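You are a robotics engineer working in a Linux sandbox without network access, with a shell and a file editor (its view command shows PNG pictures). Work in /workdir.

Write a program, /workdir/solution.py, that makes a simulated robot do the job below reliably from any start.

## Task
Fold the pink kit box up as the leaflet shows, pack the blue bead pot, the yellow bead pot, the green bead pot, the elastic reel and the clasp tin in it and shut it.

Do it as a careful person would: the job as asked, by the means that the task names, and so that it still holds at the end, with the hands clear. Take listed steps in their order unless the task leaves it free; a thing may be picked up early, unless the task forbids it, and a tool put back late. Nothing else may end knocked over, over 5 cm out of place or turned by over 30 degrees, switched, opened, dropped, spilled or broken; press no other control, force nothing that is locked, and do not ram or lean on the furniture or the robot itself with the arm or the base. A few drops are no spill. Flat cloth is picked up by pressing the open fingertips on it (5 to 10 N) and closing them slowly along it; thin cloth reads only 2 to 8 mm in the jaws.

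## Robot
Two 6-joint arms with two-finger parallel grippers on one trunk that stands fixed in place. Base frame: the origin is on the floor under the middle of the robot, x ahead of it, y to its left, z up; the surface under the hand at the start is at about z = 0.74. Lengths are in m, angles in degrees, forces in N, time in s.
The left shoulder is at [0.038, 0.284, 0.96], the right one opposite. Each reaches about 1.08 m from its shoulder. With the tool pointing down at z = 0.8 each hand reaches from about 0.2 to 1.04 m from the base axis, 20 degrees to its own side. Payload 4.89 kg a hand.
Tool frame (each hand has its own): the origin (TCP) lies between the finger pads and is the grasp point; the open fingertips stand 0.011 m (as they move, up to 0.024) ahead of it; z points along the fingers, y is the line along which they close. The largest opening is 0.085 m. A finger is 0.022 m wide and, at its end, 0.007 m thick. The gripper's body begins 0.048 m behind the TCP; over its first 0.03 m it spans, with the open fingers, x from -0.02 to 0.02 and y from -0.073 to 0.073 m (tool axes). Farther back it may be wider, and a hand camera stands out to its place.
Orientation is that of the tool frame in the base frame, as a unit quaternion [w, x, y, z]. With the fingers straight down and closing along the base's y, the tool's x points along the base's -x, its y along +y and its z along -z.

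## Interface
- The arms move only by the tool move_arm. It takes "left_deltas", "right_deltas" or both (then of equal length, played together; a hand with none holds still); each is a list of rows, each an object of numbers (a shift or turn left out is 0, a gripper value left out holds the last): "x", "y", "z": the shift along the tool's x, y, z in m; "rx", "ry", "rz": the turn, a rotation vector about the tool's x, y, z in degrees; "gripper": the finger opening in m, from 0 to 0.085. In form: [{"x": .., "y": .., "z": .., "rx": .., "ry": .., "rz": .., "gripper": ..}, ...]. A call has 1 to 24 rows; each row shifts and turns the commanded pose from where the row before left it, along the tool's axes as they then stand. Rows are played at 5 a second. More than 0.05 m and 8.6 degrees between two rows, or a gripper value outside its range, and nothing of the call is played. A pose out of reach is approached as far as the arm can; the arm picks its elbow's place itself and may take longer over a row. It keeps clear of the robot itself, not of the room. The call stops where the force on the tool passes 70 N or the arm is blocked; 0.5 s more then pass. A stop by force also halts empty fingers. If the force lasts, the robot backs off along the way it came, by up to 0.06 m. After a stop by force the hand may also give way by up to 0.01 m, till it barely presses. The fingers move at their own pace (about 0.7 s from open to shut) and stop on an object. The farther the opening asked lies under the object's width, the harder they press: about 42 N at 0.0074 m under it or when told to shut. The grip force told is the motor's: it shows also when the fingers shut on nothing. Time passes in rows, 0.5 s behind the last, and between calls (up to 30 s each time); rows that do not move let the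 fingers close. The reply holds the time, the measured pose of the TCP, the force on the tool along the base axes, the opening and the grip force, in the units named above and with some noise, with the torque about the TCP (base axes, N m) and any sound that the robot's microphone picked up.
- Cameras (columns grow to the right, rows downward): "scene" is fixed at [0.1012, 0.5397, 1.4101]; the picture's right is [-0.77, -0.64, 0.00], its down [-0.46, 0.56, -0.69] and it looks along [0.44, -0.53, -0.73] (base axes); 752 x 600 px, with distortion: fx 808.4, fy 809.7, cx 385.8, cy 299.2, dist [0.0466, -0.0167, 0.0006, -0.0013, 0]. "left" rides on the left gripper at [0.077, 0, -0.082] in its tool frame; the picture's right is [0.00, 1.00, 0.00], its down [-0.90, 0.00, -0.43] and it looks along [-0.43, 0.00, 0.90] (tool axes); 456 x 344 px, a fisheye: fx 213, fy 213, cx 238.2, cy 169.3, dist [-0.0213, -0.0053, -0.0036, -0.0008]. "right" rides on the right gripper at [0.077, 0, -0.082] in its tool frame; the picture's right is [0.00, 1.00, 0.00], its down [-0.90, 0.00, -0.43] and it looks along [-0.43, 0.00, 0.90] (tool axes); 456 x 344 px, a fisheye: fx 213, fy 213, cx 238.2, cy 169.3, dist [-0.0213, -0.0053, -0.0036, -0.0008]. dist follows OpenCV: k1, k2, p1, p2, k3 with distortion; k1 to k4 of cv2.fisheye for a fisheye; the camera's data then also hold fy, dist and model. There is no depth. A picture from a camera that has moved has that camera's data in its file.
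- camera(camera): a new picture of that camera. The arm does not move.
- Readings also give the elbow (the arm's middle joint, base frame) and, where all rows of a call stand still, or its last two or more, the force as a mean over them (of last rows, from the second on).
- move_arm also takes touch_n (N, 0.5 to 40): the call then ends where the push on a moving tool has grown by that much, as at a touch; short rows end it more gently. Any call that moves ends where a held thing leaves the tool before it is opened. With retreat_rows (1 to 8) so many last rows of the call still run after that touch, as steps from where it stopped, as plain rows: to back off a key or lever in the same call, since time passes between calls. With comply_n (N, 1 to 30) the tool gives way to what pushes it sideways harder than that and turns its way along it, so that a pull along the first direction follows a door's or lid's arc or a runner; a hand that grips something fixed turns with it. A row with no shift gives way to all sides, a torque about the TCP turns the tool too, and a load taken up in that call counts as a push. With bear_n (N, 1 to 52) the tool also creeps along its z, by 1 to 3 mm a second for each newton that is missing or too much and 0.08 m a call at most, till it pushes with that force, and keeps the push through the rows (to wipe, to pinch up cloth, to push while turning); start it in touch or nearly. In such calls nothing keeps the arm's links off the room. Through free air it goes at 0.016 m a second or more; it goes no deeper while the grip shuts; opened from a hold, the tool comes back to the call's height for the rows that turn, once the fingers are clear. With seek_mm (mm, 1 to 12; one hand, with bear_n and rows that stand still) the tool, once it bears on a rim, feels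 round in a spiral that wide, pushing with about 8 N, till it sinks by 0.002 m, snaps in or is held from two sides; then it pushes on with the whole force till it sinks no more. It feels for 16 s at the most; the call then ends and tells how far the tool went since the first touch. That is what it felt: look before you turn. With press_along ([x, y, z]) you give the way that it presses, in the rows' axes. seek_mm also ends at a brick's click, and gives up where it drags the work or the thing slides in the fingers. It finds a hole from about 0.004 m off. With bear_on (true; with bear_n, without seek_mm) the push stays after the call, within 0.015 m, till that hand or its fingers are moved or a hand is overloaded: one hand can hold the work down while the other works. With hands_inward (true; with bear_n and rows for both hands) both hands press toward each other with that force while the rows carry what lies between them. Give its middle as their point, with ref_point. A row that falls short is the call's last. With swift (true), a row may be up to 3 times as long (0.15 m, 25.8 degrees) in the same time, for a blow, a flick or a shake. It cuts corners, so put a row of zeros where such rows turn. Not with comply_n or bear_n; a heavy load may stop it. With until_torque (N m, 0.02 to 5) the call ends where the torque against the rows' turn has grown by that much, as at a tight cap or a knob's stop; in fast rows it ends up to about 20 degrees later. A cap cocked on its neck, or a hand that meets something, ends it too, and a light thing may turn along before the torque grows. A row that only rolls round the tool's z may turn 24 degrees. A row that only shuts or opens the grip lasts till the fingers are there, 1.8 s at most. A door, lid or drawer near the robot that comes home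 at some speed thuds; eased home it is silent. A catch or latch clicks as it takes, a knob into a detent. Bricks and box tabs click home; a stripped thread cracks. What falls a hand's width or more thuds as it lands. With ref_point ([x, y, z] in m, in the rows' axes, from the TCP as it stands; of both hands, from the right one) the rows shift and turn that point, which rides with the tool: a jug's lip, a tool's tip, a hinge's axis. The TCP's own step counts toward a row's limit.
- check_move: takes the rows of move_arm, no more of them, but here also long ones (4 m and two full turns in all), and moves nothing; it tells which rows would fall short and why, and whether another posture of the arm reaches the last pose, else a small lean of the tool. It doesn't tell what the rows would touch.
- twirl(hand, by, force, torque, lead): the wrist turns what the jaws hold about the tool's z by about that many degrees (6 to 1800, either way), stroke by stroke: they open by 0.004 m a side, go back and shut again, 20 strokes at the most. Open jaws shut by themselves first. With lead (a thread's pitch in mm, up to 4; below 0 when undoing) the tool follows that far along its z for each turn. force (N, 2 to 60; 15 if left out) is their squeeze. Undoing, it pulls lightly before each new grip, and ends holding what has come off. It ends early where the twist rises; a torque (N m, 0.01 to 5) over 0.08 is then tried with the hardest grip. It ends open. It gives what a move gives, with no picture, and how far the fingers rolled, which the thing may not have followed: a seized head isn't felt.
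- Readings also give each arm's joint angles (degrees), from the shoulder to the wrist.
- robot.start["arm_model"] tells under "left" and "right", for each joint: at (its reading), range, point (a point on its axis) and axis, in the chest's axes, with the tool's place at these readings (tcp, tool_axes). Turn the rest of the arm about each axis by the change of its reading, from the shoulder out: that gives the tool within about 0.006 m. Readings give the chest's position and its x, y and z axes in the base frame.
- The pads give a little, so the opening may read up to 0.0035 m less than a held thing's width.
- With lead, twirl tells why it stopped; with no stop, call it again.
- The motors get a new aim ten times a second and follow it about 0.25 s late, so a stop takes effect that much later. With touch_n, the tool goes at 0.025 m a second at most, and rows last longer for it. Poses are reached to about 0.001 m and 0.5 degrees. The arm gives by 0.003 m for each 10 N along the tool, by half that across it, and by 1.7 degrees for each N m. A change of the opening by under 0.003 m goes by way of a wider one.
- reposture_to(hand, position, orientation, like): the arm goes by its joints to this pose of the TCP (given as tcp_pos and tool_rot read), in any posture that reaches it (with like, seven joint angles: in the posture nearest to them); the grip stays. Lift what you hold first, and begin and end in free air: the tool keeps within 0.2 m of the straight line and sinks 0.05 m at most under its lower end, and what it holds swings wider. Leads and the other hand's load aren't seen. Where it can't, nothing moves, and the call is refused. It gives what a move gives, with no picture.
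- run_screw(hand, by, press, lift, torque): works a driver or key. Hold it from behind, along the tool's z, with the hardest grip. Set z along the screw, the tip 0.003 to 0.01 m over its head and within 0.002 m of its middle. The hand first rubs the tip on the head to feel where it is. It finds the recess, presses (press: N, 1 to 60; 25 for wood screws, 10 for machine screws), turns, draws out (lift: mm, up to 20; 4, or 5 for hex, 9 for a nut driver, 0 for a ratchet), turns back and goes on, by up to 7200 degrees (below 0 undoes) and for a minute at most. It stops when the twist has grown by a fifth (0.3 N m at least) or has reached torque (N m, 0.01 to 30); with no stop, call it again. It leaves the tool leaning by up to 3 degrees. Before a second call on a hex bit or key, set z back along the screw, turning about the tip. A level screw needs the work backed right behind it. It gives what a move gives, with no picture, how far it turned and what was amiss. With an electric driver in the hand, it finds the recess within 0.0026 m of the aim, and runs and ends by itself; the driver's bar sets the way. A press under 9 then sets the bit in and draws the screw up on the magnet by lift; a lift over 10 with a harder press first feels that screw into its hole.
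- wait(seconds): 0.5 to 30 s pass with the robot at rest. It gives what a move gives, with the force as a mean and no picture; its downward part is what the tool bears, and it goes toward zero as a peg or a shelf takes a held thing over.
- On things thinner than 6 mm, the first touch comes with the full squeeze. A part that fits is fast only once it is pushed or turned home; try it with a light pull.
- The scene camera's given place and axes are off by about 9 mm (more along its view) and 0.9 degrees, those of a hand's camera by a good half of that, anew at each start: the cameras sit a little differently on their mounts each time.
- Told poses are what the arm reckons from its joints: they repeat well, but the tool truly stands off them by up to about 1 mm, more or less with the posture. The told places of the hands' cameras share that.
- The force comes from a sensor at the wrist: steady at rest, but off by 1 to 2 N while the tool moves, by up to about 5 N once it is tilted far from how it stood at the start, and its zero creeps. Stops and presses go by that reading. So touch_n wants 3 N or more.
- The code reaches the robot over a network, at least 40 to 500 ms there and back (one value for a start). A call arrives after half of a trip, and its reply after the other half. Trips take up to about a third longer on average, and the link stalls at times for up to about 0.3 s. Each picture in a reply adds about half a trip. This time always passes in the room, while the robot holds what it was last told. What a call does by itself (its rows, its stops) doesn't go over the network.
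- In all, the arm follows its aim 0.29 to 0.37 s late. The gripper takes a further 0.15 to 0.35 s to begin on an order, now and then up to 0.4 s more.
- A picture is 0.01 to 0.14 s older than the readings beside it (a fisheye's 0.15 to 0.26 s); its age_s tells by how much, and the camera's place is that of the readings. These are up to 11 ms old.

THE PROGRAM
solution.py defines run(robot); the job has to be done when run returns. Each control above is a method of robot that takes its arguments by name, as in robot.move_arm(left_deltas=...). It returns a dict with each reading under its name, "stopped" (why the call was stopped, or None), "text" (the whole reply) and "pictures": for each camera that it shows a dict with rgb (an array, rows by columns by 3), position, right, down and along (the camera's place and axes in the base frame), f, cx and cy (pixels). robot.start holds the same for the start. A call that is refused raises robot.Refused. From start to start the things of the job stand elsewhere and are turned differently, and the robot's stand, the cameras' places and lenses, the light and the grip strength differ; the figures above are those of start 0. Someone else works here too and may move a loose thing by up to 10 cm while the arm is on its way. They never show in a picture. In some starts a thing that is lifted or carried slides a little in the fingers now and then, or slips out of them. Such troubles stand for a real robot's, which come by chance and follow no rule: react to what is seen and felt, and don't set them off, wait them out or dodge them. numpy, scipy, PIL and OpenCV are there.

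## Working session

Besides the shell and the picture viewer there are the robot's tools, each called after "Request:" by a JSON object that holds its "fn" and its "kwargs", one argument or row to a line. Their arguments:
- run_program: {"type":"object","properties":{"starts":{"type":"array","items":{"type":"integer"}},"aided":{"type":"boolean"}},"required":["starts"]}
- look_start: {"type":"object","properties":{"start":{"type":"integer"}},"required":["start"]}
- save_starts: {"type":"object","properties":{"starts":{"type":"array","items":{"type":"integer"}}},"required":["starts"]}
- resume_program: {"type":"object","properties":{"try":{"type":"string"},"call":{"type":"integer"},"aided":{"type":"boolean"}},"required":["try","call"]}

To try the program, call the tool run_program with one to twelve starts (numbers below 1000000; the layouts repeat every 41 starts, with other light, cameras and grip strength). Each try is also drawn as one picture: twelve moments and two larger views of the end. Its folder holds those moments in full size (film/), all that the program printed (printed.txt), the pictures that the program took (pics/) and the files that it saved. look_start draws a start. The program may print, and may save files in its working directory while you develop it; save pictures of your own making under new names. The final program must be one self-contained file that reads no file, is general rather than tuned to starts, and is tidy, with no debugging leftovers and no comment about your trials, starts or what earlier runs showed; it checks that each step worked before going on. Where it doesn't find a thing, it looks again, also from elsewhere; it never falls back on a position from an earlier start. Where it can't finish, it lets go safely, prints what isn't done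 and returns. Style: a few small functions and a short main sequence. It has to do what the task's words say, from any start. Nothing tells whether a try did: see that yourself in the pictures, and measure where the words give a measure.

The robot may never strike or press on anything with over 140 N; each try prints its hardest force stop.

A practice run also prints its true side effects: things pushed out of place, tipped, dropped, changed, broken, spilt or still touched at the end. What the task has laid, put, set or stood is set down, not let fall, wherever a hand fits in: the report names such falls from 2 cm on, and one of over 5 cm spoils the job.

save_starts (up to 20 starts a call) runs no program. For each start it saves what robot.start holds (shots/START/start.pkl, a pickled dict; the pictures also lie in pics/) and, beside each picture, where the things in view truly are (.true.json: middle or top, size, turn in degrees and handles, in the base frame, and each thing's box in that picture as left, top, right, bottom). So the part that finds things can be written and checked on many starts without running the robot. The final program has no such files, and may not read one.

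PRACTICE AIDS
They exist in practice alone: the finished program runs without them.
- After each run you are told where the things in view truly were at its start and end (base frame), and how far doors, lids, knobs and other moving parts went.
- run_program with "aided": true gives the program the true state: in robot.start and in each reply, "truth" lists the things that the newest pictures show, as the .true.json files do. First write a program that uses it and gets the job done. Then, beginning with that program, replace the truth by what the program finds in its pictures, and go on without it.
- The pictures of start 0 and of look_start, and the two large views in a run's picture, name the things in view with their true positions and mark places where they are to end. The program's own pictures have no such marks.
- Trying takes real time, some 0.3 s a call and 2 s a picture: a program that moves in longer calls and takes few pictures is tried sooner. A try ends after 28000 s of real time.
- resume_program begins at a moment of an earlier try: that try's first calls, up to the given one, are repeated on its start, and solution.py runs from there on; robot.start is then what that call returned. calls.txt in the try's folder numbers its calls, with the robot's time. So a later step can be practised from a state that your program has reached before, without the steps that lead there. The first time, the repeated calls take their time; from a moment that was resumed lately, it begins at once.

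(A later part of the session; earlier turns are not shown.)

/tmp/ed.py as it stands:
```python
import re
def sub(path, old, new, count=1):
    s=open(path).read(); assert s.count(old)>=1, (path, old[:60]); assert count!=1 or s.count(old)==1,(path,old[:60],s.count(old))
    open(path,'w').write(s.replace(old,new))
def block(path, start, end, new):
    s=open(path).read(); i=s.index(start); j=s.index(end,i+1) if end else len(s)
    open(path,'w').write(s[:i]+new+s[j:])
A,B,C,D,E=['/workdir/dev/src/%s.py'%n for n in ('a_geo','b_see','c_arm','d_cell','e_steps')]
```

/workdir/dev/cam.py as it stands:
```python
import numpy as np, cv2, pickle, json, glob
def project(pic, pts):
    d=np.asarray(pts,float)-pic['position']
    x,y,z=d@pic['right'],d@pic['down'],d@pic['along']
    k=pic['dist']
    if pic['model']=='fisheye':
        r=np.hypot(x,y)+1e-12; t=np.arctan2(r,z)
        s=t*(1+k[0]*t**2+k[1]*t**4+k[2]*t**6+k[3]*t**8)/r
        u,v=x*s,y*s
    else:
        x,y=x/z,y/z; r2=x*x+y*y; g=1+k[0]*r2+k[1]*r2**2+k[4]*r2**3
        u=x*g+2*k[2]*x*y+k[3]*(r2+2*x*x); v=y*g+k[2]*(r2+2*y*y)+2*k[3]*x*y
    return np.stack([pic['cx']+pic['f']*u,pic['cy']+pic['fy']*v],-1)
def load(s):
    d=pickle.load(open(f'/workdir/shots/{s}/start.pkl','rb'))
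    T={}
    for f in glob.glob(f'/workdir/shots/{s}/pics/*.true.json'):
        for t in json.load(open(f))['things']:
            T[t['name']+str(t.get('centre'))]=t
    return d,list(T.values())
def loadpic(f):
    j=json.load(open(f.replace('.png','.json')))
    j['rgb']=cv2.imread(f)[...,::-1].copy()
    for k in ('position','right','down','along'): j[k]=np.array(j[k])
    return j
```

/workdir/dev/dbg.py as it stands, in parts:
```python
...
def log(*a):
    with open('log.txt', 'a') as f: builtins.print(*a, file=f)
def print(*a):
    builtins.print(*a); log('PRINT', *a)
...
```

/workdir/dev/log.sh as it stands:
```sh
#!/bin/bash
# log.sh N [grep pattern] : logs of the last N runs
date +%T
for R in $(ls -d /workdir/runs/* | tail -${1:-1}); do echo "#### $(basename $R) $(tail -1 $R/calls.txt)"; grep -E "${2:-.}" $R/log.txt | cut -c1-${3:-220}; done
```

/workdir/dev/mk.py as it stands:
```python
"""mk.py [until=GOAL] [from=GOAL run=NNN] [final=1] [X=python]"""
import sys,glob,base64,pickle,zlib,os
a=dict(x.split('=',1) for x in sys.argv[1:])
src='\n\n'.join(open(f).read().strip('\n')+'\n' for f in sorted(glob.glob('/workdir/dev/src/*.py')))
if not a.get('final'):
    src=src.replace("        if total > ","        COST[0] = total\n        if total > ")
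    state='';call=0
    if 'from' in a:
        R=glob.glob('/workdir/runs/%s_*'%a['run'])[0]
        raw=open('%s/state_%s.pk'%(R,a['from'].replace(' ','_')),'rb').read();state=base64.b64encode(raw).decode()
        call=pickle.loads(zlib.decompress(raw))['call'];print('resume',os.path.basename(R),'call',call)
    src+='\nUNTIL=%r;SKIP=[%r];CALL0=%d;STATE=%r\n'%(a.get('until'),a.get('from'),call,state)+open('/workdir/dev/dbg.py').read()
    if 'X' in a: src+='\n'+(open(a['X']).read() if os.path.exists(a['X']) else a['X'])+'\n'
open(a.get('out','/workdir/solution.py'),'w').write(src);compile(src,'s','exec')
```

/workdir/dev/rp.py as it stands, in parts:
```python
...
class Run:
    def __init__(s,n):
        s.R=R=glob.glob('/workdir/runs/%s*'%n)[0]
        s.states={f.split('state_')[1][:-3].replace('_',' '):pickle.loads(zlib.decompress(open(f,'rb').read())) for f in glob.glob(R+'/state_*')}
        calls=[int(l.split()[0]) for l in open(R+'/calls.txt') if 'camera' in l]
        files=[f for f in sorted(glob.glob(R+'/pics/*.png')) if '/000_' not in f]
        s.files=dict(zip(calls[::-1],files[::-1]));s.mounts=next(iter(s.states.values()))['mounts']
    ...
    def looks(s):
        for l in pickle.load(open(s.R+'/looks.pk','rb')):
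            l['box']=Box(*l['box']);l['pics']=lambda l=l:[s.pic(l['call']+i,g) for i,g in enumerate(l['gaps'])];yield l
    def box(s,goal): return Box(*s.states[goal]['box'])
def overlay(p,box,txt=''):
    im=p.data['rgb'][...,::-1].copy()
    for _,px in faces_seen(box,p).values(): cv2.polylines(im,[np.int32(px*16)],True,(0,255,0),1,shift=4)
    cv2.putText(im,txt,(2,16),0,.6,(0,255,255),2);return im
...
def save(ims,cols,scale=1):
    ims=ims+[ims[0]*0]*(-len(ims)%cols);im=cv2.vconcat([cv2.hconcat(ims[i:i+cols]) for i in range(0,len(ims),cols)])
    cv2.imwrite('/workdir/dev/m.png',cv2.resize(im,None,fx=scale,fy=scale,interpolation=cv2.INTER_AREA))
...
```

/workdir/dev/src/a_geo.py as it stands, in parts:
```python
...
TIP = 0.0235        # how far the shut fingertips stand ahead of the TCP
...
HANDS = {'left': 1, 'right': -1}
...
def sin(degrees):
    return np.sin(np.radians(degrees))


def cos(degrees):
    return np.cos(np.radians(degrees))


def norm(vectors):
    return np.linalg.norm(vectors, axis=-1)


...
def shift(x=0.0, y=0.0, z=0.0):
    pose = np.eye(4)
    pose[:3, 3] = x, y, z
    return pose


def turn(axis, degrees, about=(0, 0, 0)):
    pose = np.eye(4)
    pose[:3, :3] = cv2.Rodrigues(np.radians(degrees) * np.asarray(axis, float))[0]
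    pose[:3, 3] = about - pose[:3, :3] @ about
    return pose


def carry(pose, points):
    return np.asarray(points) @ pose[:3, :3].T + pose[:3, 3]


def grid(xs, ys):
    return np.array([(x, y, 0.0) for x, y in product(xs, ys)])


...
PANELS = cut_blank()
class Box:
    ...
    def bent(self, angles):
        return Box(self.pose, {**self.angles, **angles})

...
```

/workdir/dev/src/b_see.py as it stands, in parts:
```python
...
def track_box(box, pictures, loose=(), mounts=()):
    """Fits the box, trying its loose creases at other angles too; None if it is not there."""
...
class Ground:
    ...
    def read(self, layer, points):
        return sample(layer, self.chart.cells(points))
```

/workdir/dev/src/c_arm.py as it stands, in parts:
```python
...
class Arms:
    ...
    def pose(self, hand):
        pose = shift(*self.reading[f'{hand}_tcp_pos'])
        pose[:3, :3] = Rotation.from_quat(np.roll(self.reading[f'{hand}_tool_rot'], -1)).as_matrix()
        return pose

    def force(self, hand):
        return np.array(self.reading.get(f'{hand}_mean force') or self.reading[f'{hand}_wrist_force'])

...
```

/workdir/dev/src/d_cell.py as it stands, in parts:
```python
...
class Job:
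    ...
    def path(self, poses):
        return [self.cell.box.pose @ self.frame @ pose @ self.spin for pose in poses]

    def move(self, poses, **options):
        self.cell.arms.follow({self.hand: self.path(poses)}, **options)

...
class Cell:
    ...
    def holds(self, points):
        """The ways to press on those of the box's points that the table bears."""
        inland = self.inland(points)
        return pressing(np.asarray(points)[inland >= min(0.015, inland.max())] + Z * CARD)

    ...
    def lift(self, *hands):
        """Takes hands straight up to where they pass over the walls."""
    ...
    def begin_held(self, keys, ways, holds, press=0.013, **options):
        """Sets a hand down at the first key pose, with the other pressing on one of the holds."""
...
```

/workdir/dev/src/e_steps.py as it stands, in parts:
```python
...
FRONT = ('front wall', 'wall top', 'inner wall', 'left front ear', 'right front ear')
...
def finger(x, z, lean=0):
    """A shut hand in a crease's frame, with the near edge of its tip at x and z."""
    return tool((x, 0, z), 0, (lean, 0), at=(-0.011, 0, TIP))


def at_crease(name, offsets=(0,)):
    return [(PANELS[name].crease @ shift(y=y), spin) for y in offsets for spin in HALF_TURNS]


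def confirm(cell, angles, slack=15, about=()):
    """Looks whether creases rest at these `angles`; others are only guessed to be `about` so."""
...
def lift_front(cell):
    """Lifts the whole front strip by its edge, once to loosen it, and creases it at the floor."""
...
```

```bash
cd /workdir && awk '/== left wing in/,/== flap/' runs/045_start37/log.txt | cut -c1-140; grep -E "^1(5[7-9]|6|7|8[0-3])" runs/045_start37/moves.txt | awk '$1>150' | sed 's/g0.0000//g; s/  */ /g' | grep -v travel | head -16; grep -E "stops so far|hardest" -r runs/045_start37/*.txt | tail -1
```

```text
== left wing in  call 153 t 340 real 490
  153 choose left spin 0 at [-7.2 24.2] | other tip [ 2.6 19.1  0.6] lean [ 17. -10.] yaw -148 | cost 2.3 (0.3s)
  156 look err[0.6 0.5 0.4]
  [160] ['fold_up', 'pry_up'] stopped in row 5 (left hand): the force on the tool passed its limit at 70 N (the readings are from after the 
PRINT left wing in: stopped in row 5 (left hand): the force on the tool passed its limit at 70 N (the readings are from after the stop); the
  163 look err[0.1 1.1 0.5]
  163 choose left spin 0 at [-7.2 24.2] | other tip [ 2.6 19.1  0.6] lean [ 17. -10.] yaw -148 | cost 1.6 (0.3s)
  166 look err[1.4 0.4 0.6]
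  [170] ['fold_up', 'pry_up'] stopped in row 7 (left hand): the force on the tool passed its limit at 70 N (the readings are from after the 
PRINT left wing in: stopped in row 7 (left hand): the force on the tool passed its limit at 70 N (the readings are from after the stop); the
  173 look err[1.3 0.9 0.6]
  173 choose left spin 0 at [-7.2 24.2] | other tip [ 2.6 19.1  0.6] lean [ 17. -10.] yaw -148 | cost 1.6 (0.4s)
  176 look err[0.7 0.7 0.3]
  187 look err[1.4 0.6 0.3] moved[2.7 0.4 0. ] lw=72/73
== flap in  call 187 t 398 real 562
157 348.1 fold_up>begin_held>land l5 F[-0.1 0. -0.2] r5 F[0.8 0.9 0.9] 
158 349.8 fold_up>begin_held>land l5 F[-0.2 0.5 0.3] r5 F[0.5 0.4 0.7] 
159 351.9 fold_up>begin_held l0 F[-0.5 0.6 0.3] r7 F[-7.5 -4.2 29.3] 
160 353.3 fold_up>pry_up l20 F[-0.1 0.4 0. ] r0 F[0.3 0.4 4.3] 
161 354.8 let_go>lift l4 F[-0.3 0.1 0.3] r4 F[0.5 0.9 0.2] 
167 362.2 fold_up>begin_held>land l5 F[-0.2 0.3 0.3] r5 F[0.6 1.2 0.9] 
168 363.9 fold_up>begin_held>land l5 F[-0.1 0. 0.3] r5 F[-0.3 0.4 1.6] 
169 366.0 fold_up>begin_held l0 F[-0.2 0.1 0.2] r7 F[-9.2 -5. 32.2] 
170 367.8 fold_up>pry_up l20 F[-4.3 2. 13.7] r0 F[-0.6 -0.1 4.3] 
171 369.3 let_go>lift l4 F[-0.1 -0.2 0. ] r4 F[0.7 0.6 0.6] 
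177 376.4 fold_up>begin_held>land l5 F[0. 0.4 0.5] r5 F[ 0. -0.1 1.1] 
178 378.1 fold_up>begin_held>land l5 F[-0.2 0.2 0.4] r5 F[0.7 0.3 0.8] 
179 380.2 fold_up>begin_held l0 F[-0.1 0.3 0.2] r7 F[-8.4 -5.2 31.7] 
180 384.9 fold_up>pry_up l20 F[-13.8 7.7 3.7] r0 F[ 2.5 -4.2 28.9] 
181 386.9 fold_up>pry_up l7 F[ 0.1 0.3 -0.2] r0 F[ 1.4 -3.9 28.7] 
182 392.2 fold_up>pry_up>push l23 F[-5.3 -0.3 0.5] r0 F[ 1.9 -3. 28.9] 
```

```bash
cd /workdir && cat > /tmp/e4.py <<'EOF'
exec(open('/tmp/ed.py').read())
block(E,"def lift_front","def roll_front",'''def lift_front(cell):
    """Kinks the front strip's end up, gets a finger under it and creases it at the floor."""
    outside = finger(0.1155, 0.003)
    kink = [finger(0.05 + np.interp(a, (0, 12), (0.05, 0.0475)) * cos(a), 0.051 * sin(a) - 0.0005)
            for a in range(0, 46, 3)]
    stand = [finger((0.101 - 0.011 * sin(a)) * cos(a), (0.101 - 0.011 * sin(a)) * sin(a) + 0.001)
             for a in (*range(0, 30, 3), *range(30, 91, 6))]
    job = cell.begin_held([outside, stand[12], stand[-1]], at_crease('front wall'), cell.holds([(0, 0.045, 0)]),
                          touched=FRONT)
    job.move([finger(0.109, -0.0005), *kink], step=0.003)
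    job.move([finger(0.112, 0.022), outside, outside], step=0.006)
    job.move(stand, step=0.012)
    job.move([finger(0.0585, 0.085), finger(0.1085, 0.07), finger(0.1085, 0.12)], step=0.02)
    confirm(cell, {'front wall': 38}, slack=18, about={'inner wall': 15})


''')
EOF
python3 /tmp/e4.py; cat > /tmp/x.py <<'EOF'
def probe(cell, name):
    crease, reach = PANELS[name].crease, PANELS[name].reach
    job = cell.begin_held([finger(reach + 0.011, 0.003)], at_crease(name), cell.holds(carry(crease, grid([-0.11], (-0.03, 0, 0.03)))), touched=[name])
    H = cell.holder; hp = cell.arms.aim[H]; out = ''
    for kind, x, z in (('table', .006, -.0007), ('edge', -.003, .0009), ('both', -.003, -.0007)):
        out += ' ' + kind + ':'
        for y in np.linspace(-.025, .025, 6):
            S = shift(y=y); o = S @ finger(reach + .011 + .009 * (x > 0), .003)
            job.move([o], step=.01)
            ok = cell.arms.move({job.hand: job.path([S @ finger(reach + x + .007, z), S @ finger(reach + x, z)])}, step=.003)
            f = cell.arms.force(job.hand); out += ' %s%.0f/%.0f' % ('' if ok else 'STOP', norm(f[:2]), f[2])
            cell.arms.move({job.hand: job.path([o]), H: [hp]}, step=.006)
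    log('PROBE', name, out); cell.lift(*HANDS)
def steps(_s=steps):
    S = {s[0]: s for s in _s()}
    yield S['blank found']; yield S['front wall up']
    yield 'p1', None, probe, ('left wing',)
    yield 'p2', None, probe, ('left side',)
EOF
python3 dev/mk.py X=/tmp/x.py
```

```text
(no output)
```

Request:
{"fn": "run_program", "kwargs": {
  "starts": [24,37,20],
  "aided": true
}}

```text
start 24: the program ran to its end; ended at 404 s after 226 calls; force stops 0; side effects: none; picture: runs/046_start24/film.png
truly, at the start (base frame, m): pink kit box middle [0.723, 0.017, 0.741], turned 142.0 degrees; bead pot middle [0.955, 0.126, 0.748], turned -141.0 degrees; pink kit box inside top [0.722, 0.015, 0.743], turned 142.0 degrees; bead pot middle [0.96, -0.017, 0.748], turned 66.0 degrees; bead pot middle [0.878, -0.056, 0.748], turned -97.0 degrees; elastic reel middle [0.836, -0.129, 0.748], turned -118.0 degrees; clasp tin middle [0.786, -0.219, 0.748], turned -24.0 degrees; pink kit box right front ear middle [0.709, 0.164, 0.741], turned to -0.0 degrees (shut 90.0, open 0.0); pink kit box right side middle [0.643, 0.08, 0.741], turned to -0.0 degrees (shut 90.0, open 0.0); pink kit box front wall middle [0.789, 0.101, 0.741], turned to -0.0 degrees (shut 90.0, open 0.0); pink kit box wall top middle [0.806, 0.123, 0.741], turned to -0.0 degrees (shut 90.0, open 0.0); pink kit box inner wall middle [0.824, 0.145, 0.741], turned to 0.0 degrees (shut 90.0, open 0.0); pink kit box left lid wing middle [0.663, -0.206, 0.741], turned to 0.0 degrees (shut 90.0, open 0.0); pink kit box right back ear middle [0.577, -0.004, 0.741], turned to 0.0 degrees (shut 90.0, open 0.0); pink kit box lid flap middle [0.534, -0.223, 0.741], turned to -0.0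 degrees (shut 90.0, open 0.0); pink kit box lid middle [0.594, -0.147, 0.741], turned to 0.0 degrees (shut 90.0, open 0.0)
truly, at the end (base frame, m): pink kit box middle [0.692, 0.025, 0.742], turned 142.0 degrees; bead pot middle [0.955, 0.126, 0.748], turned -141.0 degrees; pink kit box inside top [0.691, 0.024, 0.743], turned 142.0 degrees; bead pot middle [0.96, -0.017, 0.748], turned 66.0 degrees; bead pot middle [0.878, -0.056, 0.748], turned -97.0 degrees; elastic reel middle [0.836, -0.129, 0.748], turned -118.0 degrees; clasp tin middle [0.786, -0.219, 0.748], turned -24.0 degrees; pink kit box lid flap middle [0.505, -0.216, 0.741], turned to -0.0 degrees (shut 90.0, open 0.0)
truly, parts that move: pink kit box right front ear turns from 90 (shut) to 0 (open) degrees: -0 at the start, -0 to -0 on the way, 0 at the end; pink kit box right side turns from 90 (shut) to 0 (open) degrees: -0 at the start, -0 to 0.1 on the way, 0.1 at the end; pink kit box front wall turns from 90 (shut) to 0 (open) degrees: -0 at the start, -0.1 to 74.2 on the way, 34 at the end; pink kit box wall top turns from 90 (shut) to 0 (open) degrees: -0 at the start, -0 to 16.1 on the way, 3.5 at the end; pink kit box inner wall turns from 90 (shut) to 0 (open) degrees: 0 at the start, 0 to 33.5 on the way, 13.4 at the end; pink kit box left lid wing turns from 90 (shut) to 0 (open) degrees: 0 at the start, 0 to 2.1 on the way, 1.2 at the end; pink kit box right back ear turns from 90 (shut) to 0 (open) degrees: 0 at the start, 0 to 0.1 on the way, 0.1 at the end; pink kit box lid flap turns from 90 (shut) to 0 (open) degrees: -0 at the start, -0 to -0 on the way, -0 at the end
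p1: the arm does not reach that far
p2: the arm does not reach that far
The box is packed and shut.

start 37: the program ran to its end; ended at 403 s after 276 calls; force stops 0; side effects: none; picture: runs/046_start37/film.png
truly, at the start (base frame, m): pink kit box middle [0.501, -0.122, 0.741], turned -11.0 degrees; bead pot middle [0.661, 0.161, 0.748], turned -144.0 degrees; pink kit box inside top [0.502, -0.12, 0.743], turned -11.0 degrees; bead pot middle [0.693, -0.056, 0.748], turned -82.0 degrees; bead pot middle [0.655, 0.009, 0.748], turned -157.0 degrees; elastic reel middle [0.612, 0.24, 0.748], turned 8.0 degrees; clasp tin middle [0.683, -0.16, 0.748], turned 101.0 degrees; pink kit box lid flap middle [0.558, 0.178, 0.741], turned to 0.0 degrees (shut 90.0, open 0.0); orange t-shirt middle [0.537, 0.424, 0.77], its own corners (two of the hem, then the upper outer ends) [[0.555, 0.416, 0.745], [0.521, 0.475, 0.745], [0.499, 0.511, 0.749], [0.603, 0.351, 0.745]], the middle of its top edge [0.537, 0.539, 0.745], 24% lying open; pink kit box front wall middle [0.482, -0.227, 0.741], turned to -0.0 degrees (shut 90.0, open 0.0); pink kit box wall top middle [0.476, -0.255, 0.741], turned to -0.0 degrees (shut 90.0, open 0.0); pink kit box inner wall middle [0.471, -0.282, 0.741], turned to -0.0 degrees (shut 90.0, open 0.0); pink kit box right front ear middle [0.581, -0.246, 0.741], turned to -0.0 degrees (shut 90.0, open 0.0); pink kit box right lid wing middle [0.63, 0.069, 0.741], turned to 0.0 degrees (shut 90.0, open 0.0); grey basket middle [0.53, 0.44, 0.76], turned -90.0 degrees; pink kit box lid middle [0.54, 0.083, 0.741], turned to 0.0 degrees (shut 90.0, open 0.0)
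truly, at the end (base frame, m): pink kit box middle [0.507, -0.12, 0.741], turned -10.0 degrees; bead pot middle [0.661, 0.161, 0.748], turned -144.0 degrees; pink kit box inside top [0.507, -0.118, 0.743], turned -10.0 degrees; bead pot middle [0.693, -0.056, 0.748], turned -82.0 degrees; bead pot middle [0.655, 0.009, 0.748], turned -157.0 degrees; elastic reel middle [0.612, 0.24, 0.748], turned 8.0 degrees; clasp tin middle [0.683, -0.16, 0.748], turned 101.0 degrees; orange t-shirt middle [0.537, 0.424, 0.77], its own corners (two of the hem, then the upper outer ends) [[0.555, 0.416, 0.745], [0.521, 0.475, 0.745], [0.499, 0.511, 0.749], [0.603, 0.351, 0.745]], the middle of its top edge [0.537, 0.539, 0.745], 24% lying open; pink kit box inner wall middle [0.48, -0.263, 0.791], turned to 13.8 degrees (shut 90.0, open 0.0); grey basket middle [0.53, 0.44, 0.76], turned -90.0 degrees; pink kit box wall top middle [0.484, -0.244, 0.771], turned to 0.9 degrees (shut 90.0, open 0.0); pink kit box front wall middle [0.488, -0.221, 0.755], turned to 33.3 degrees (shut 90.0, open 0.0); pink kit box left front ear middle [0.387, -0.207, 0.742], turned to 0.0 degrees (shut 90.0, open 0.0); pink kit box right front ear middle [0.587, -0.244, 0.742], turned to 0.0 degrees (shut 90.0, open 0.0); pink kit box lid flap middle [0.562, 0.18, 0.742], turned to 0.1 degrees (shut 90.0, open 0.0)
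truly, parts that move: pink kit box lid flap turns from 90 (shut) to 0 (open) degrees: 0 at the start, 0 to 0.1 on the way, 0.1 at the end; pink kit box front wall turns from 90 (shut) to 0 (open) degrees: -0 at the start, -0.1 to 73.8 on the way, 33.3 at the end; pink kit box wall top turns from 90 (shut) to 0 (open) degrees: -0 at the start, -0 to 13.3 on the way, 0.9 at the end; pink kit box inner wall turns from 90 (shut) to 0 (open) degrees: -0 at the start, -0 to 34.7 on the way, 13.8 at the end; pink kit box right front ear turns from 90 (shut) to 0 (open) degrees: -0 at the start, -0 to -0 on the way, 0 at the end; pink kit box right lid wing turns from 90 (shut) to 0 (open) degrees: 0 at the start, 0 to 0.5 on the way, 0.5 at the end; pink kit box lid turns from 90 (shut) to 0 (open) degrees: 0 at the start, -0.1 to 0.1 on the way, 0.1 at the end; pink kit box left lid wing turns from 90 (shut) to 0 (open) degrees: 0 at the start, 0 to 0.2 on the way, 0.1 at the end
p1: the arm does not reach that far
p1: the arm does not reach that far
p2: the arm does not reach that far
The box is packed and shut.

start 20: the program ran to its end; ended at 92 s after 44 calls; force stops 0; side effects: none; picture: runs/046_start20/film.png
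truly, at the start (base frame, m): pink kit box middle [0.374, -0.128, 0.741], turned 157.0 degrees; bead pot middle [0.583, 0.01, 0.748], turned -156.0 degrees; pink kit box inside top [0.373, -0.13, 0.743], turned 157.0 degrees; bead pot middle [0.67, 0.179, 0.748], turned 4.0 degrees; bead pot middle [0.522, 0.073, 0.748], turned -93.0 degrees; elastic reel middle [0.588, -0.11, 0.748], turned -115.0 degrees; clasp tin middle [0.596, -0.256, 0.748], turned 135.0 degrees; leaflet middle [0.781, -0.103, 0.873], turned -90.0 degrees; orange t-shirt middle [0.487, 0.324, 0.77], its own corners (two of the hem, then the upper outer ends) [[0.505, 0.316, 0.745], [0.471, 0.375, 0.745], [0.449, 0.411, 0.749], [0.553, 0.251, 0.745]], the middle of its top edge [0.487, 0.439, 0.745], 24% lying open; pink kit box inner wall middle [0.437, 0.023, 0.741], turned to -0.0 degrees (shut 90.0, open 0.0); pink kit box left front ear middle [0.509, -0.068, 0.741], turned to -0.0 degrees (shut 90.0, open 0.0); pink kit box wall top middle [0.426, -0.003, 0.741], turned to -0.0 degrees (shut 90.0, open 0.0); grey basket middle [0.48, 0.34, 0.76], turned -90.0 degrees; pink kit box front wall middle [0.415, -0.029, 0.741], turned to -0.0 degrees (shut 90.0, open 0.0); pink kit box left back ear middle [0.427, -0.265, 0.741], turned to 0.0 degrees (shut 90.0, open 0.0); pink kit box right front ear middle [0.322, 0.01, 0.741], turned to -0.0 degrees (shut 90.0, open 0.0)
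truly, at the end (base frame, m): pink kit box middle [0.407, -0.179, 0.741], turned 156.0 degrees; bead pot middle [0.583, 0.01, 0.748], turned -156.0 degrees; pink kit box inside top [0.407, -0.181, 0.743], turned 156.0 degrees; bead pot middle [0.67, 0.179, 0.748], turned 4.0 degrees; bead pot middle [0.522, 0.073, 0.748], turned -93.0 degrees; elastic reel middle [0.59, -0.11, 0.748], turned -113.0 degrees; clasp tin middle [0.596, -0.256, 0.748], turned 135.0 degrees; orange t-shirt middle [0.487, 0.324, 0.77], its own corners (two of the hem, then the upper outer ends) [[0.505, 0.316, 0.745], [0.471, 0.375, 0.745], [0.449, 0.411, 0.749], [0.553, 0.251, 0.745]], the middle of its top edge [0.487, 0.439, 0.745], 24% lying open; pink kit box left lid wing middle [0.406, -0.41, 0.742], turned to 0.0 degrees (shut 90.0, open 0.0); pink kit box lid middle [0.324, -0.37, 0.742], turned to -0.1 degrees (shut 90.0, open 0.0); grey basket middle [0.48, 0.34, 0.76], turned -90.0 degrees; pink kit box left back ear middle [0.458, -0.317, 0.742], turned to 0.1 degrees (shut 90.0, open 0.0); pink kit box lid flap middle [0.285, -0.459, 0.741], turned to -0.0 degrees (shut 90.0, open 0.0); pink kit box back wall middle [0.364, -0.277, 0.742], turned to 0.1 degrees (shut 90.0, open 0.0); pink kit box right lid wing middle [0.239, -0.336, 0.742], turned to 0.0 degrees (shut 90.0, open 0.0); pink kit box left side middle [0.501, -0.22, 0.742], turned to 0.2 degrees (shut 90.0, open 0.0)
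truly, parts that move: pink kit box inner wall turns from 90 (shut) to 0 (open) degrees: -0 at the start, -0 to 37.3 on the way, 16.2 at the end; pink kit box left front ear turns from 90 (shut) to 0 (open) degrees: -0 at the start, -0 to -0 on the way, 0 at the end; pink kit box wall top turns from 90 (shut) to 0 (open) degrees: -0 at the start, -0 to 13.2 on the way, 1.2 at the end; pink kit box front wall turns from 90 (shut) to 0 (open) degrees: -0 at the start, -0.1 to 72.9 on the way, 34.1 at the end; pink kit box left back ear turns from 90 (shut) to 0 (open) degrees: 0 at the start, 0 to 0.1 on the way, 0.1 at the end; pink kit box right front ear turns from 90 (shut) to 0 (open) degrees: -0 at the start, -0 to -0 on the way, -0 at the end; pink kit box left lid wing turns from 90 (shut) to 0 (open) degrees: 0 at the start, 0 to 0 on the way, 0 at the end; pink kit box lid turns from 90 (shut) to 0 (open) degrees: -0 at the start, -0.1 to -0 on the way, -0.1 at the end
p1: the arm does not reach that far
p1: the arm does not reach that far
p1: the arm does not reach that far
Not done: p1, p2
```

```bash
cd /workdir && bash dev/log.sh 3 'RESCUE|PROBE|Error|fw=|\[[0-9]+\] ' 190; grep -hE "lift_front [lr]" runs/046*/moves.txt | sed 's/g0.0000//g; s/lift_front//; s/  */ /g; s/[lr]0 F[^]]*\]//'
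```

```text
16:22:19
#### 046_start20 44 91.8 s move_arm
  34 look err[-0.1 -2.1  0.3] fw=36/34 iw=15/16
  [36] ['begin', 'travel'] left hand out of reach, approached as far as the arm can: row 11 (row 11: the arm would meet the other arm; short by 0.007 m and 1.0 degrees)
  [39] ['begin', 'travel'] left hand out of reach, approached as far as the arm can: row 1 (row 1: the arm would meet the other arm; short by 0.008 m and 1.0 degrees)
  [42] ['begin', 'travel'] left hand out of reach, approached as far as the arm can: row 1 (row 1: the arm would meet the other arm; short by 0.008 m and 1.0 degrees)
#### 046_start24 226 403.7 s move_arm
  34 look err[ 0.8 -2.   0.6] fw=35/34 wt=0/4 iw=19/14
PROBE left wing  table: 2/1 1/2 2/4 2/3 3/4 2/3 edge: 12/-0 8/0 9/0 8/-0 9/0 7/0 both: 7/4 6/3 6/2 5/3 5/4 4/4
PROBE left side  table: 2/3 3/3 2/3 2/3 3/4 2/3 edge: 6/1 5/0 4/0 3/1 3/0 2/-0 both: 3/4 2/3 2/3 3/3 2/4 11/1
#### 046_start37 276 403.3 s move_arm
  26 look err[ 0.4 -2.   0.5] fw=34/34 iw=18/14
PROBE left wing  table: 1/2 2/3 1/2 2/2 2/3 2/3 edge: 5/0 4/2 2/-0 2/0 1/0 0/0 both: 1/2 2/3 2/2 1/2 1/2 1/2
PROBE left side  table: 2/3 2/2 2/2 2/3 2/2 2/3 edge: 1/0 3/1 2/0 1/0 0/0 0/0 both: 2/3 2/2 2/3 2/3 2/2 2/3
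29 59.9 l21 F[ 2.3 10.9 7.3]  
30 63.4 l11 F[-0.5 0.3 0.8]  
31 68.9 l22 F[-0.1 1.9 1.3]  
32 71.7 l9 F[-0.2 0.3 -0.2]  
29 55.8 l22 F[4. 7. 4.6]  
30 59.0 l11 F[-0.6 0.2 0. ]  
31 64.3 l22 F[0.3 1.3 1.4]  
32 68.0 l9 F[-0.5 0.4 -0.2]  
21 35.5  r22 F[ -1.6 -10.7 8. ] 
22 38.4  r11 F[0.2 0.7 0.9] 
23 43.5  r22 F[-0.1 -1.4 2.2] 
24 46.0  r9 F[0.4 0.2 0.2] 
```

```bash
cd /workdir && cat > /tmp/x.py <<'EOF'
def pry_up(job, reach, low):
    cell = job.cell; H = cell.holder; hp = cell.arms.aim[H]; o = finger(reach + .011, .003)
    def rep(tag, ok):
        P = np.linalg.inv(cell.box.pose @ job.frame) @ cell.arms.pose(job.hand) @ np.linalg.inv(job.spin)
        log('PROBE', tag, ok, (carry(P, (-.011, 0, TIP)) - X * reach) * 1e3, np.degrees(P[:2, 2]), cell.arms.force(job.hand), np.array(cell.arms.reading[job.hand + '_moment']), cell.arms.reading['time_s'])
    log('PROBE', low, cell.arms.reading[job.hand + '_joint angles'], cell.arms.pose(job.hand)[:3, 3] * 100); rep('start', 1)
    for z, x, k in ((low, -.004, {}), (low, -.004, dict(touch_n=20)), (.0008, -.004, {}), (low, -.004, {}), (low, -.009, {})):
        ok = cell.arms.move({job.hand: job.path([finger(reach + .004, z), finger(reach + x, z)])}, step=.003, **k); rep((z, x), ok)
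        cell.arms.move({job.hand: job.path([o, o]), H: [hp, hp]}, step=.004)
    raise StopIteration
EOF
python3 dev/mk.py from='left wing in' run=045_start37 X=/tmp/x.py 2>&1 || true; sed -i "s#'/workdir/runs/%s_\*'%a\['run'\]#'/workdir/runs/%s'%a['run']#" dev/mk.py;  python3 dev/mk.py from='left wing in' run=045_start37 X=/tmp/x.py; sed -i "s#glob.glob('/workdir/runs/%s\*'%n)#glob.glob('/workdir/runs/%s'%n)#" dev/rp.py
```

```text
Traceback (most recent call last):
  File "/workdir/dev/mk.py", line 9, in <module>
    R=glob.glob('/workdir/runs/%s_*'%a['run'])[0]
      ~~~~~~~~~~~~~~~~~~~~~~~~~~~~~~~~~~~~~~~~^^^
IndexError: list index out of range
resume 045_start37 call 153
```

Request:
{"fn": "resume_program", "kwargs": {
  "try": "045_start37",
  "call": 153
}}

```text
start 37: the program ran to its end; ended at 371 s after 16 calls; force stops 1, the hardest at 70 N; side effects: kit box lid is still touched; picture: runs/047_start37/film.png
truly, at the start (base frame, m): pink kit box middle [0.501, -0.122, 0.741], turned -11.0 degrees; bead pot middle [0.661, 0.161, 0.748], turned -144.0 degrees; pink kit box inside top [0.502, -0.12, 0.743], turned -11.0 degrees; bead pot middle [0.693, -0.056, 0.748], turned -82.0 degrees; bead pot middle [0.655, 0.009, 0.748], turned -157.0 degrees; elastic reel middle [0.612, 0.24, 0.748], turned 8.0 degrees; clasp tin middle [0.683, -0.16, 0.748], turned 101.0 degrees; pink kit box lid flap middle [0.558, 0.178, 0.741], turned to 0.0 degrees (shut 90.0, open 0.0); orange t-shirt middle [0.537, 0.424, 0.77], its own corners (two of the hem, then the upper outer ends) [[0.555, 0.416, 0.745], [0.521, 0.475, 0.745], [0.499, 0.511, 0.749], [0.603, 0.351, 0.745]], the middle of its top edge [0.537, 0.539, 0.745], 24%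 lying open; pink kit box front wall middle [0.482, -0.227, 0.741], turned to -0.0 degrees (shut 90.0, open 0.0); pink kit box wall top middle [0.476, -0.255, 0.741], turned to -0.0 degrees (shut 90.0, open 0.0); pink kit box inner wall middle [0.471, -0.282, 0.741], turned to -0.0 degrees (shut 90.0, open 0.0); pink kit box right front ear middle [0.581, -0.246, 0.741], turned to -0.0 degrees (shut 90.0, open 0.0); pink kit box right lid wing middle [0.63, 0.069, 0.741], turned to 0.0 degrees (shut 90.0, open 0.0); grey basket middle [0.53, 0.44, 0.76], turned -90.0 degrees; pink kit box lid middle [0.54, 0.083, 0.741], turned to 0.0 degrees (shut 90.0, open 0.0)
truly, at the end (base frame, m): pink kit box middle [0.434, -0.079, 0.742], turned -15.0 degrees; bead pot middle [0.661, 0.161, 0.748], turned -144.0 degrees; pink kit box inside top [0.434, -0.077, 0.743], turned -15.0 degrees; bead pot middle [0.693, -0.056, 0.748], turned -82.0 degrees; bead pot middle [0.655, 0.009, 0.748], turned -157.0 degrees; elastic reel middle [0.612, 0.24, 0.748], turned 8.0 degrees; pink kit box lid middle [0.488, 0.123, 0.741], turned to 0.1 degrees (shut 90.0, open 0.0); pink kit box right lid wing middle [0.563, 0.106, 0.76], turned to 74.5 degrees (shut 90.0, open 0.0); pink kit box left lid wing middle [0.4, 0.149, 0.742], turned to 0.1 degrees (shut 90.0, open 0.0); pink kit box back wall middle [0.462, 0.024, 0.741], turned to -0.1 degrees (shut 90.0, open 0.0); pink kit box right back ear middle [0.502, -0.014, 0.767], turned to 86.9 degrees (shut 90.0, open 0.0); pink kit box lid flap middle [0.513, 0.216, 0.742], turned to 0.3 degrees (shut 90.0, open 0.0); pink kit box left back ear middle [0.408, 0.011, 0.767], turned to 87.2 degrees (shut 90.0, open 0.0); pink kit box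 right side middle [0.508, -0.098, 0.767], turned to 89.8 degrees (shut 90.0, open 0.0); pink kit box left side middle [0.36, -0.059, 0.767], turned to 89.9 degrees (shut 90.0, open 0.0); pink kit box inner wall middle [0.415, -0.151, 0.768], turned to 97.5 degrees (shut 90.0, open 0.0)
truly, parts that move: pink kit box lid flap turns from 90 (shut) to 0 (open) degrees: 0 at the start, 0 to 0.3 on the way, 0.3 at the end; pink kit box front wall turns from 90 (shut) to 0 (open) degrees: -0 at the start, -0 to 90.5 on the way, 89.5 at the end; pink kit box wall top turns from 90 (shut) to 0 (open) degrees: -0 at the start, -0 to 98 on the way, 81.6 at the end; pink kit box inner wall turns from 90 (shut) to 0 (open) degrees: -0 at the start, -1.5 to 99.5 on the way, 97.5 at the end; pink kit box right front ear turns from 90 (shut) to 0 (open) degrees: -0 at the start, -27.9 to 168.4 on the way, 89.6 at the end; pink kit box right lid wing turns from 90 (shut) to 0 (open) degrees: 0 at the start, 0 to 144.9 on the way, 74.5 at the end; pink kit box lid turns from 90 (shut) to 0 (open) degrees: 0 at the start, -0.3 to 0.2 on the way, 0.1 at the end; pink kit box left lid wing turns from 90 (shut) to 0 (open) degrees: 0 at the start, 0 to 0.3 on the way, 0.1 at the end
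```

```bash
cd /workdir && bash dev/log.sh 1 'RESCUE|PROBE|Error|\[[0-9]+\] ' 190
```

```text
16:38:00
#### 047_start37 169 370.8 s move_arm
PROBE -0.0007 [16.5, 14.7, 0.0, 143.1, 157.7, 90.1, 1.7] [36.3 19.1 76.7]
PROBE start 1 [11.5 -0.7  3.2] [-0.1 -0.1] [-0.5  0.5 -0. ] [-0.1 -0.1  0. ] 351.9
  [160] ['fold_up', 'pry_up'] stopped in row 6 (left hand): the force on the tool passed its limit at 70 N (the readings are from after the stop); the commanded pose is now the measured one
PROBE (-0.0007, -0.004) False [-0.8 -0.1  0.6] [ 0.1 -0.1] [-0.6  0.5  1.2] [-0.1 -0.1  0. ] 353.9
PROBE (-0.0007, -0.004) True [-1.1  0.1  0.2] [ 0.5 -0.2] [-8.2  2.9  5.6] [-0.  0.  0.] 357.5
PROBE (0.0008, -0.004) True [-1.   0.1  0.6] [ 0.5 -0.1] [-7.3  1.   1.4] [-0.1  0.1 -0. ] 361.0
PROBE (-0.0007, -0.004) True [-1.1 -0.   0.5] [ 0.4 -0.1] [-8.   2.5  8. ] [-0.1  0.   0. ] 364.6
PROBE (-0.0007, -0.009) True [-1.9 -0.3  0.5] [ 1.1 -0.2] [-18.2   6.7  11.7] [0.  0.2 0. ] 368.5
```

```bash
cd /workdir && cat > /tmp/x.py <<'EOF'
def pry_up(job, reach, low):
    cell = job.cell; H = cell.holder; hp = cell.arms.aim[H]; res = {}
    rng = np.random.default_rng(0)
    for i in range(9):
        y = rng.uniform(-.004, .004) * (i > 0)
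        for tag, z, yaw in (('yaw6', low, 6), ('high', .0009, 0), ('plain', low, 0)):
            P = lambda x, z: shift(y=y) @ finger(reach + x, z) @ turn(Z, yaw)
            cell.arms.move({job.hand: job.path([P(.008, .002)]), H: [hp]}, step=.005)
            ok = cell.arms.move({job.hand: job.path([P(.004, z), P(-.0035, z)])}, step=.003)
            res[tag] = res.get(tag, '') + (' %.0f' % norm(cell.arms.force(job.hand)[:2]) if ok else ' STOP')
    log('PROBE', res)
    raise StopIteration
EOF
python3 dev/mk.py from='left wing in' run=045_start37 X=/tmp/x.py
```

```text
resume 045_start37 call 153
```

Request:
{"fn": "resume_program", "kwargs": {
  "try": "045_start37",
  "call": 153
}}

```text
start 37: the program ran to its end; ended at 432 s after 60 calls; force stops 1, the hardest at 70 N; side effects: kit box lid is still touched; kit box left dust is still touched; picture: runs/048_start37/film.png
truly, at the start (base frame, m): pink kit box middle [0.501, -0.122, 0.741], turned -11.0 degrees; bead pot middle [0.661, 0.161, 0.748], turned -144.0 degrees; pink kit box inside top [0.502, -0.12, 0.743], turned -11.0 degrees; bead pot middle [0.693, -0.056, 0.748], turned -82.0 degrees; bead pot middle [0.655, 0.009, 0.748], turned -157.0 degrees; elastic reel middle [0.612, 0.24, 0.748], turned 8.0 degrees; clasp tin middle [0.683, -0.16, 0.748], turned 101.0 degrees; pink kit box lid flap middle [0.558, 0.178, 0.741], turned to 0.0 degrees (shut 90.0, open 0.0); orange t-shirt middle [0.537, 0.424, 0.77], its own corners (two of the hem, then the upper outer ends) [[0.555, 0.416, 0.745], [0.521, 0.475, 0.745], [0.499, 0.511, 0.749], [0.603, 0.351, 0.745]], the middle of its top edge [0.537, 0.539, 0.745], 24% lying open; pink kit box front wall middle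 [0.482, -0.227, 0.741], turned to -0.0 degrees (shut 90.0, open 0.0); pink kit box wall top middle [0.476, -0.255, 0.741], turned to -0.0 degrees (shut 90.0, open 0.0); pink kit box inner wall middle [0.471, -0.282, 0.741], turned to -0.0 degrees (shut 90.0, open 0.0); pink kit box right front ear middle [0.581, -0.246, 0.741], turned to -0.0 degrees (shut 90.0, open 0.0); pink kit box right lid wing middle [0.63, 0.069, 0.741], turned to 0.0 degrees (shut 90.0, open 0.0); grey basket middle [0.53, 0.44, 0.76], turned -90.0 degrees; pink kit box lid middle [0.54, 0.083, 0.741], turned to 0.0 degrees (shut 90.0, open 0.0)
truly, at the end (base frame, m): pink kit box middle [0.434, -0.078, 0.742], turned -15.0 degrees; bead pot middle [0.661, 0.161, 0.748], turned -144.0 degrees; pink kit box inside top [0.434, -0.076, 0.743], turned -15.0 degrees; bead pot middle [0.693, -0.056, 0.748], turned -82.0 degrees; bead pot middle [0.655, 0.009, 0.748], turned -157.0 degrees; elastic reel middle [0.612, 0.24, 0.748], turned 8.0 degrees; pink kit box lid middle [0.488, 0.123, 0.741], turned to 0.1 degrees (shut 90.0, open 0.0); pink kit box right lid wing middle [0.563, 0.106, 0.76], turned to 74.4 degrees (shut 90.0, open 0.0); pink kit box left lid wing middle [0.401, 0.15, 0.741], turned to -0.0 degrees (shut 90.0, open 0.0); pink kit box back wall middle [0.462, 0.025, 0.741], turned to -0.1 degrees (shut 90.0, open 0.0); pink kit box right back ear middle [0.501, -0.013, 0.767], turned to 86.8 degrees (shut 90.0, open 0.0); pink kit box lid flap middle [0.514, 0.217, 0.742], turned to 0.3 degrees (shut 90.0, open 0.0); pink kit box left back ear middle [0.408, 0.012, 0.767], turned to 87.2 degrees (shut 90.0, open 0.0); pink kit box right side middle [0.507, -0.098, 0.767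], turned to 89.8 degrees (shut 90.0, open 0.0); pink kit box left side middle [0.36, -0.058, 0.767], turned to 89.8 degrees (shut 90.0, open 0.0); pink kit box inner wall middle [0.414, -0.15, 0.768], turned to 97.4 degrees (shut 90.0, open 0.0)
truly, parts that move: pink kit box lid flap turns from 90 (shut) to 0 (open) degrees: 0 at the start, 0 to 0.3 on the way, 0.3 at the end; pink kit box front wall turns from 90 (shut) to 0 (open) degrees: -0 at the start, -0 to -0 on the way, -0 at the end; pink kit box wall top turns from 90 (shut) to 0 (open) degrees: -0 at the start, -0 to -0 on the way, -0 at the end; pink kit box inner wall turns from 90 (shut) to 0 (open) degrees: -0 at the start, -0 to 97.4 on the way, 97.4 at the end; pink kit box right front ear turns from 90 (shut) to 0 (open) degrees: -0 at the start, -0 to -0 on the way, -0 at the end; pink kit box right lid wing turns from 90 (shut) to 0 (open) degrees: 0 at the start, 0 to 74.5 on the way, 74.4 at the end; pink kit box lid turns from 90 (shut) to 0 (open) degrees: 0 at the start, 0 to 0.2 on the way, 0.1 at the end; pink kit box left lid wing turns from 90 (shut) to 0 (open) degrees: 0.3 at the start, -0 to 0.3 on the way, -0 at the end
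```

```bash
cd /workdir && bash dev/log.sh 1 'RESCUE|PROBE|Error' 250
```

```text
16:41:03
#### 048_start37 213 432.3 s move_arm
PROBE {'yaw6': ' STOP 7 7 7 7 8 7 7 7', 'high': ' 7 8 6 7 8 8 0 1 1', 'plain': ' 8 7 8 5 6 8 7 7 8'}
```

```bash
cd /workdir; for s in 4 24 28; do echo "## $s"; grep -E "roll_front(>grip)? [lr]" runs/045_start$s/moves.txt | sed 's/roll_front//; s/  */ /g; s/[lr]0 F[^]]*\] g[0-9.]*//' | cut -d' ' -f1,3- | tr '\n' ';'; echo; awk '/== inner/,/== left wing/' runs/045_start$s/log.txt | grep -E "iw=|wt=" | cut -c1-120; done; grep -B3 "PRINT right wing" runs/045_start4/log.txt | cut -c1-120;  grep -B2 -m1 -E "let_go" runs/045_start4/moves.txt | cut -c1-120
```

```text
## 4
128 l8 F[ 0.7 0.7 -0.4] g0.0452 ;129 l10 F[0.6 0.4 2.6] g0.0456 ;130 l11 F[-2. -0.8 3.5] g0.0460 ;131 l21 F[-20.9 -5. 20.5] g0.0501 ;132 l5 F[-0.4 -0.1 1.2] g0.0456 ;133 >grip l1 F[7.6 3.4 4.2] g0.0204 ;134 >grip l1 F[-1.5 0.4 1. ] g0.0456 ;135 l21 F[-14.5 -3.8 11.6] g0.0484 ;136 l5 F[-0.6 -0.3 -0.2] g0.0456 ;137 >grip l1 F[13. 5.2 0.2] g0.0092 ;138 >grip l1 F[-0.1 0.1 -0.4] g0.0452 ;
  142 look err[-0.5 -1.2  0.7] moved[ 2.  -8.2  0.3] fw=90/90 wt=82/78 iw=97/101
## 24
141 l8 F[-0.8 1.5 -0.4] g0.0452 ;142 l10 F[0.7 0.5 2.4] g0.0456 ;143 l11 F[-0.8 -2. 3.3] g0.0456 ;144 l21 F[-15. -12.6 19.7] g0.0484 ;145 l5 F[-0.4 0.2 0.5] g0.0456 ;146 >grip l1 F[ 6.4 12.2 3.2] g0.0172 ;147 >grip l1 F[-0.1 0.8 -0.4] g0.0452 ;148 l22 F[-0.4 0.7 4.4] g0.0456 ;149 l5 F[ 0.1 1. -0.7] g0.0452 ;159 l8 F[-0.4 0.5 -0.4] g0.0452 ;160 l10 F[-0.3 0.6 -0.4] g0.0452 ;161 l11 F[ 0. 0. -0.5] g0.0452 ;162 l21 F[-9.5 -9.4 6.4] g0.0472 ;163 l5 F[-0.3 1.1 -1.2] g0.0452 ;164 >grip l1 F[ 2. 4.2 -0.9] g0.0096 ;165 >grip l1 F[-0.2 0.8 -0.7] g0.0452 ;
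  152 look err[ 1.9 -0.9  1. ] moved[ 0.2 -8.7  0.7] fw=117/90 wt=-0/78 iw=19/100 lfe=80/90
  155 look err[0.6 0.5 0.1] fw=90/90 iw=100/100
  169 look err[ 2.8 -0.7  0.1] moved[ 1.4 -1.8  0.9] wt=82/81 iw=97/98 rfe=90/90 lfe=90/90
## 28
109 l8 F[-0.3 1.3 -0.8] g0.0449 ;110 l10 F[1. 1. 3.2] g0.0456 ;111 l11 F[-0.8 -2. 4. ] g0.0456 ;112 l21 F[ -2. -12.5 7.3] g0.0485 ;113 l5 F[-0.4 0.5 -1.4] g0.0449 ;114 >grip l1 F[0.8 8.6 2.9] g0.0091 ;115 >grip l1 F[ 0.6 -0.1 0. ] g0.0456 ;
  119 look err[ 0.6 -3.1  0.2] moved[-1.6 -3.7 -0.2] fw=90/90 wt=82/81 iw=97/98 rfe=90/90 lfe=90/90
  150 look err[-0.1  0.5  0.7] moved[-30.  -5.   5.]
  150 choose left spin 180 at [ 7.2 20.2] | other tip [-3.2 24.3  0.9] lean [-14.  26.] yaw 154 | cost 1.6 (0.4s)
  153 look err[1.7 0.1 0.9] moved[ 1.8 -0.4  0.2]
PRINT right wing in: the arm does not reach that far
151 350.6 begin_held>begin>travel l11 F[ 0.1  0.1 -0.6] g0.0000 r11 F[0.8 0.3 0.2] g0.0000
154 353.7 fold_up>begin_held>land l5 F[-0.2 -0.4  0.3] g0.0000 r5 F[ 0.6 -0.2  0. ] g0.0000
155 355.1 let_go>lift l3 F[-0.7 -0.1 -0.3] g0.0000 r3 F[ 1.  -0.1  0. ] g0.0000
```

```bash
cd /workdir && cat > dev/t_looks.py <<'E'
"""replay looks: angle errors of loose creases, pose errors"""
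exec(open('/workdir/dev/rp.py').read())
import os
ims=[];E={}
for R in sorted(sum((glob.glob('/workdir/runs/%s*'%a) for a in sys.argv[1:]),[])):
    r=Run(os.path.basename(R));T={}
    for l in r.looks():
        T.update({k:t['now'] for k,t in l['truth'].items() if 'now' in t})
        if not l['loose']: continue
        P=l['pics']();b0=l['box'].bent({k:v for k,v in T.items() if k not in l['loose'] and abs(v)>3});b=track_box(b0,P,l['loose'])
        if not b: print(R[-7:],l['call'],'NONE');ims+=[overlay(p,b0,'%s %d'%(R[-2:],l['call'])) for p in P];continue
        e={n:b.angles[n]-l['truth'][n]['now'] for n in l['loose'] if n in l['truth']}
        for n in e: E.setdefault(n.split()[-1] if 'wall' not in n else n,[]).append(round(e[n]))
        bad={n:(round(b0.angles[n]),round(b.angles[n]),T[n]) for n in e if abs(e[n])>11 and T[n]>-3}
        if bad: print(R[-7:],l['call'],bad);ims+=[overlay(p,b,'%s %d'%(R[-2:],l['call'])) for p in P]
for n in E: print(n,len(E[n]),'mean %.1f sd %.1f'%(np.mean(E[n]),np.std(E[n])),min(E[n]),max(E[n]))
if ims: save(ims[:12],4,.55)
E
python3 dev/t_looks.py 045
```

```text
start20 168 {'inner wall': (5, 16, -0.4)}
start24 102 {'left front ear': (88, 100, 88.1)}
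start24 119 {'left front ear': (100, 99, 88.1)}
start24 151 {'front wall': (41, 116, 89.5), 'wall top': (-6, 1, 78.5), 'inner wall': (10, 19, 100.5), 'left front ear': (100, 72, 89.6)}
start28 100 {'inner wall': (5, 14, 1.2)}
_start4 61 {'right side': (86, 70, 84.3), 'right back ear': (88, 76, 88.2)}
_start4 72 {'left back ear': (88, 76, 87.4)}
side 30 mean -1.0 sd 4.1 -15 10
ear 50 mean -0.8 sd 5.4 -17 12
front wall 6 mean 5.0 sd 10.3 -3 27
inner wall 14 mean -1.4 sd 22.7 -81 17
wall top 5 mean -19.4 sd 29.3 -78 -3
wing 11 mean -0.2 sd 2.2 -2 6
flap 10 mean -1.4 sd 3.0 -6 6
lid 11 mean -3.5 sd 2.6 -7 1
```

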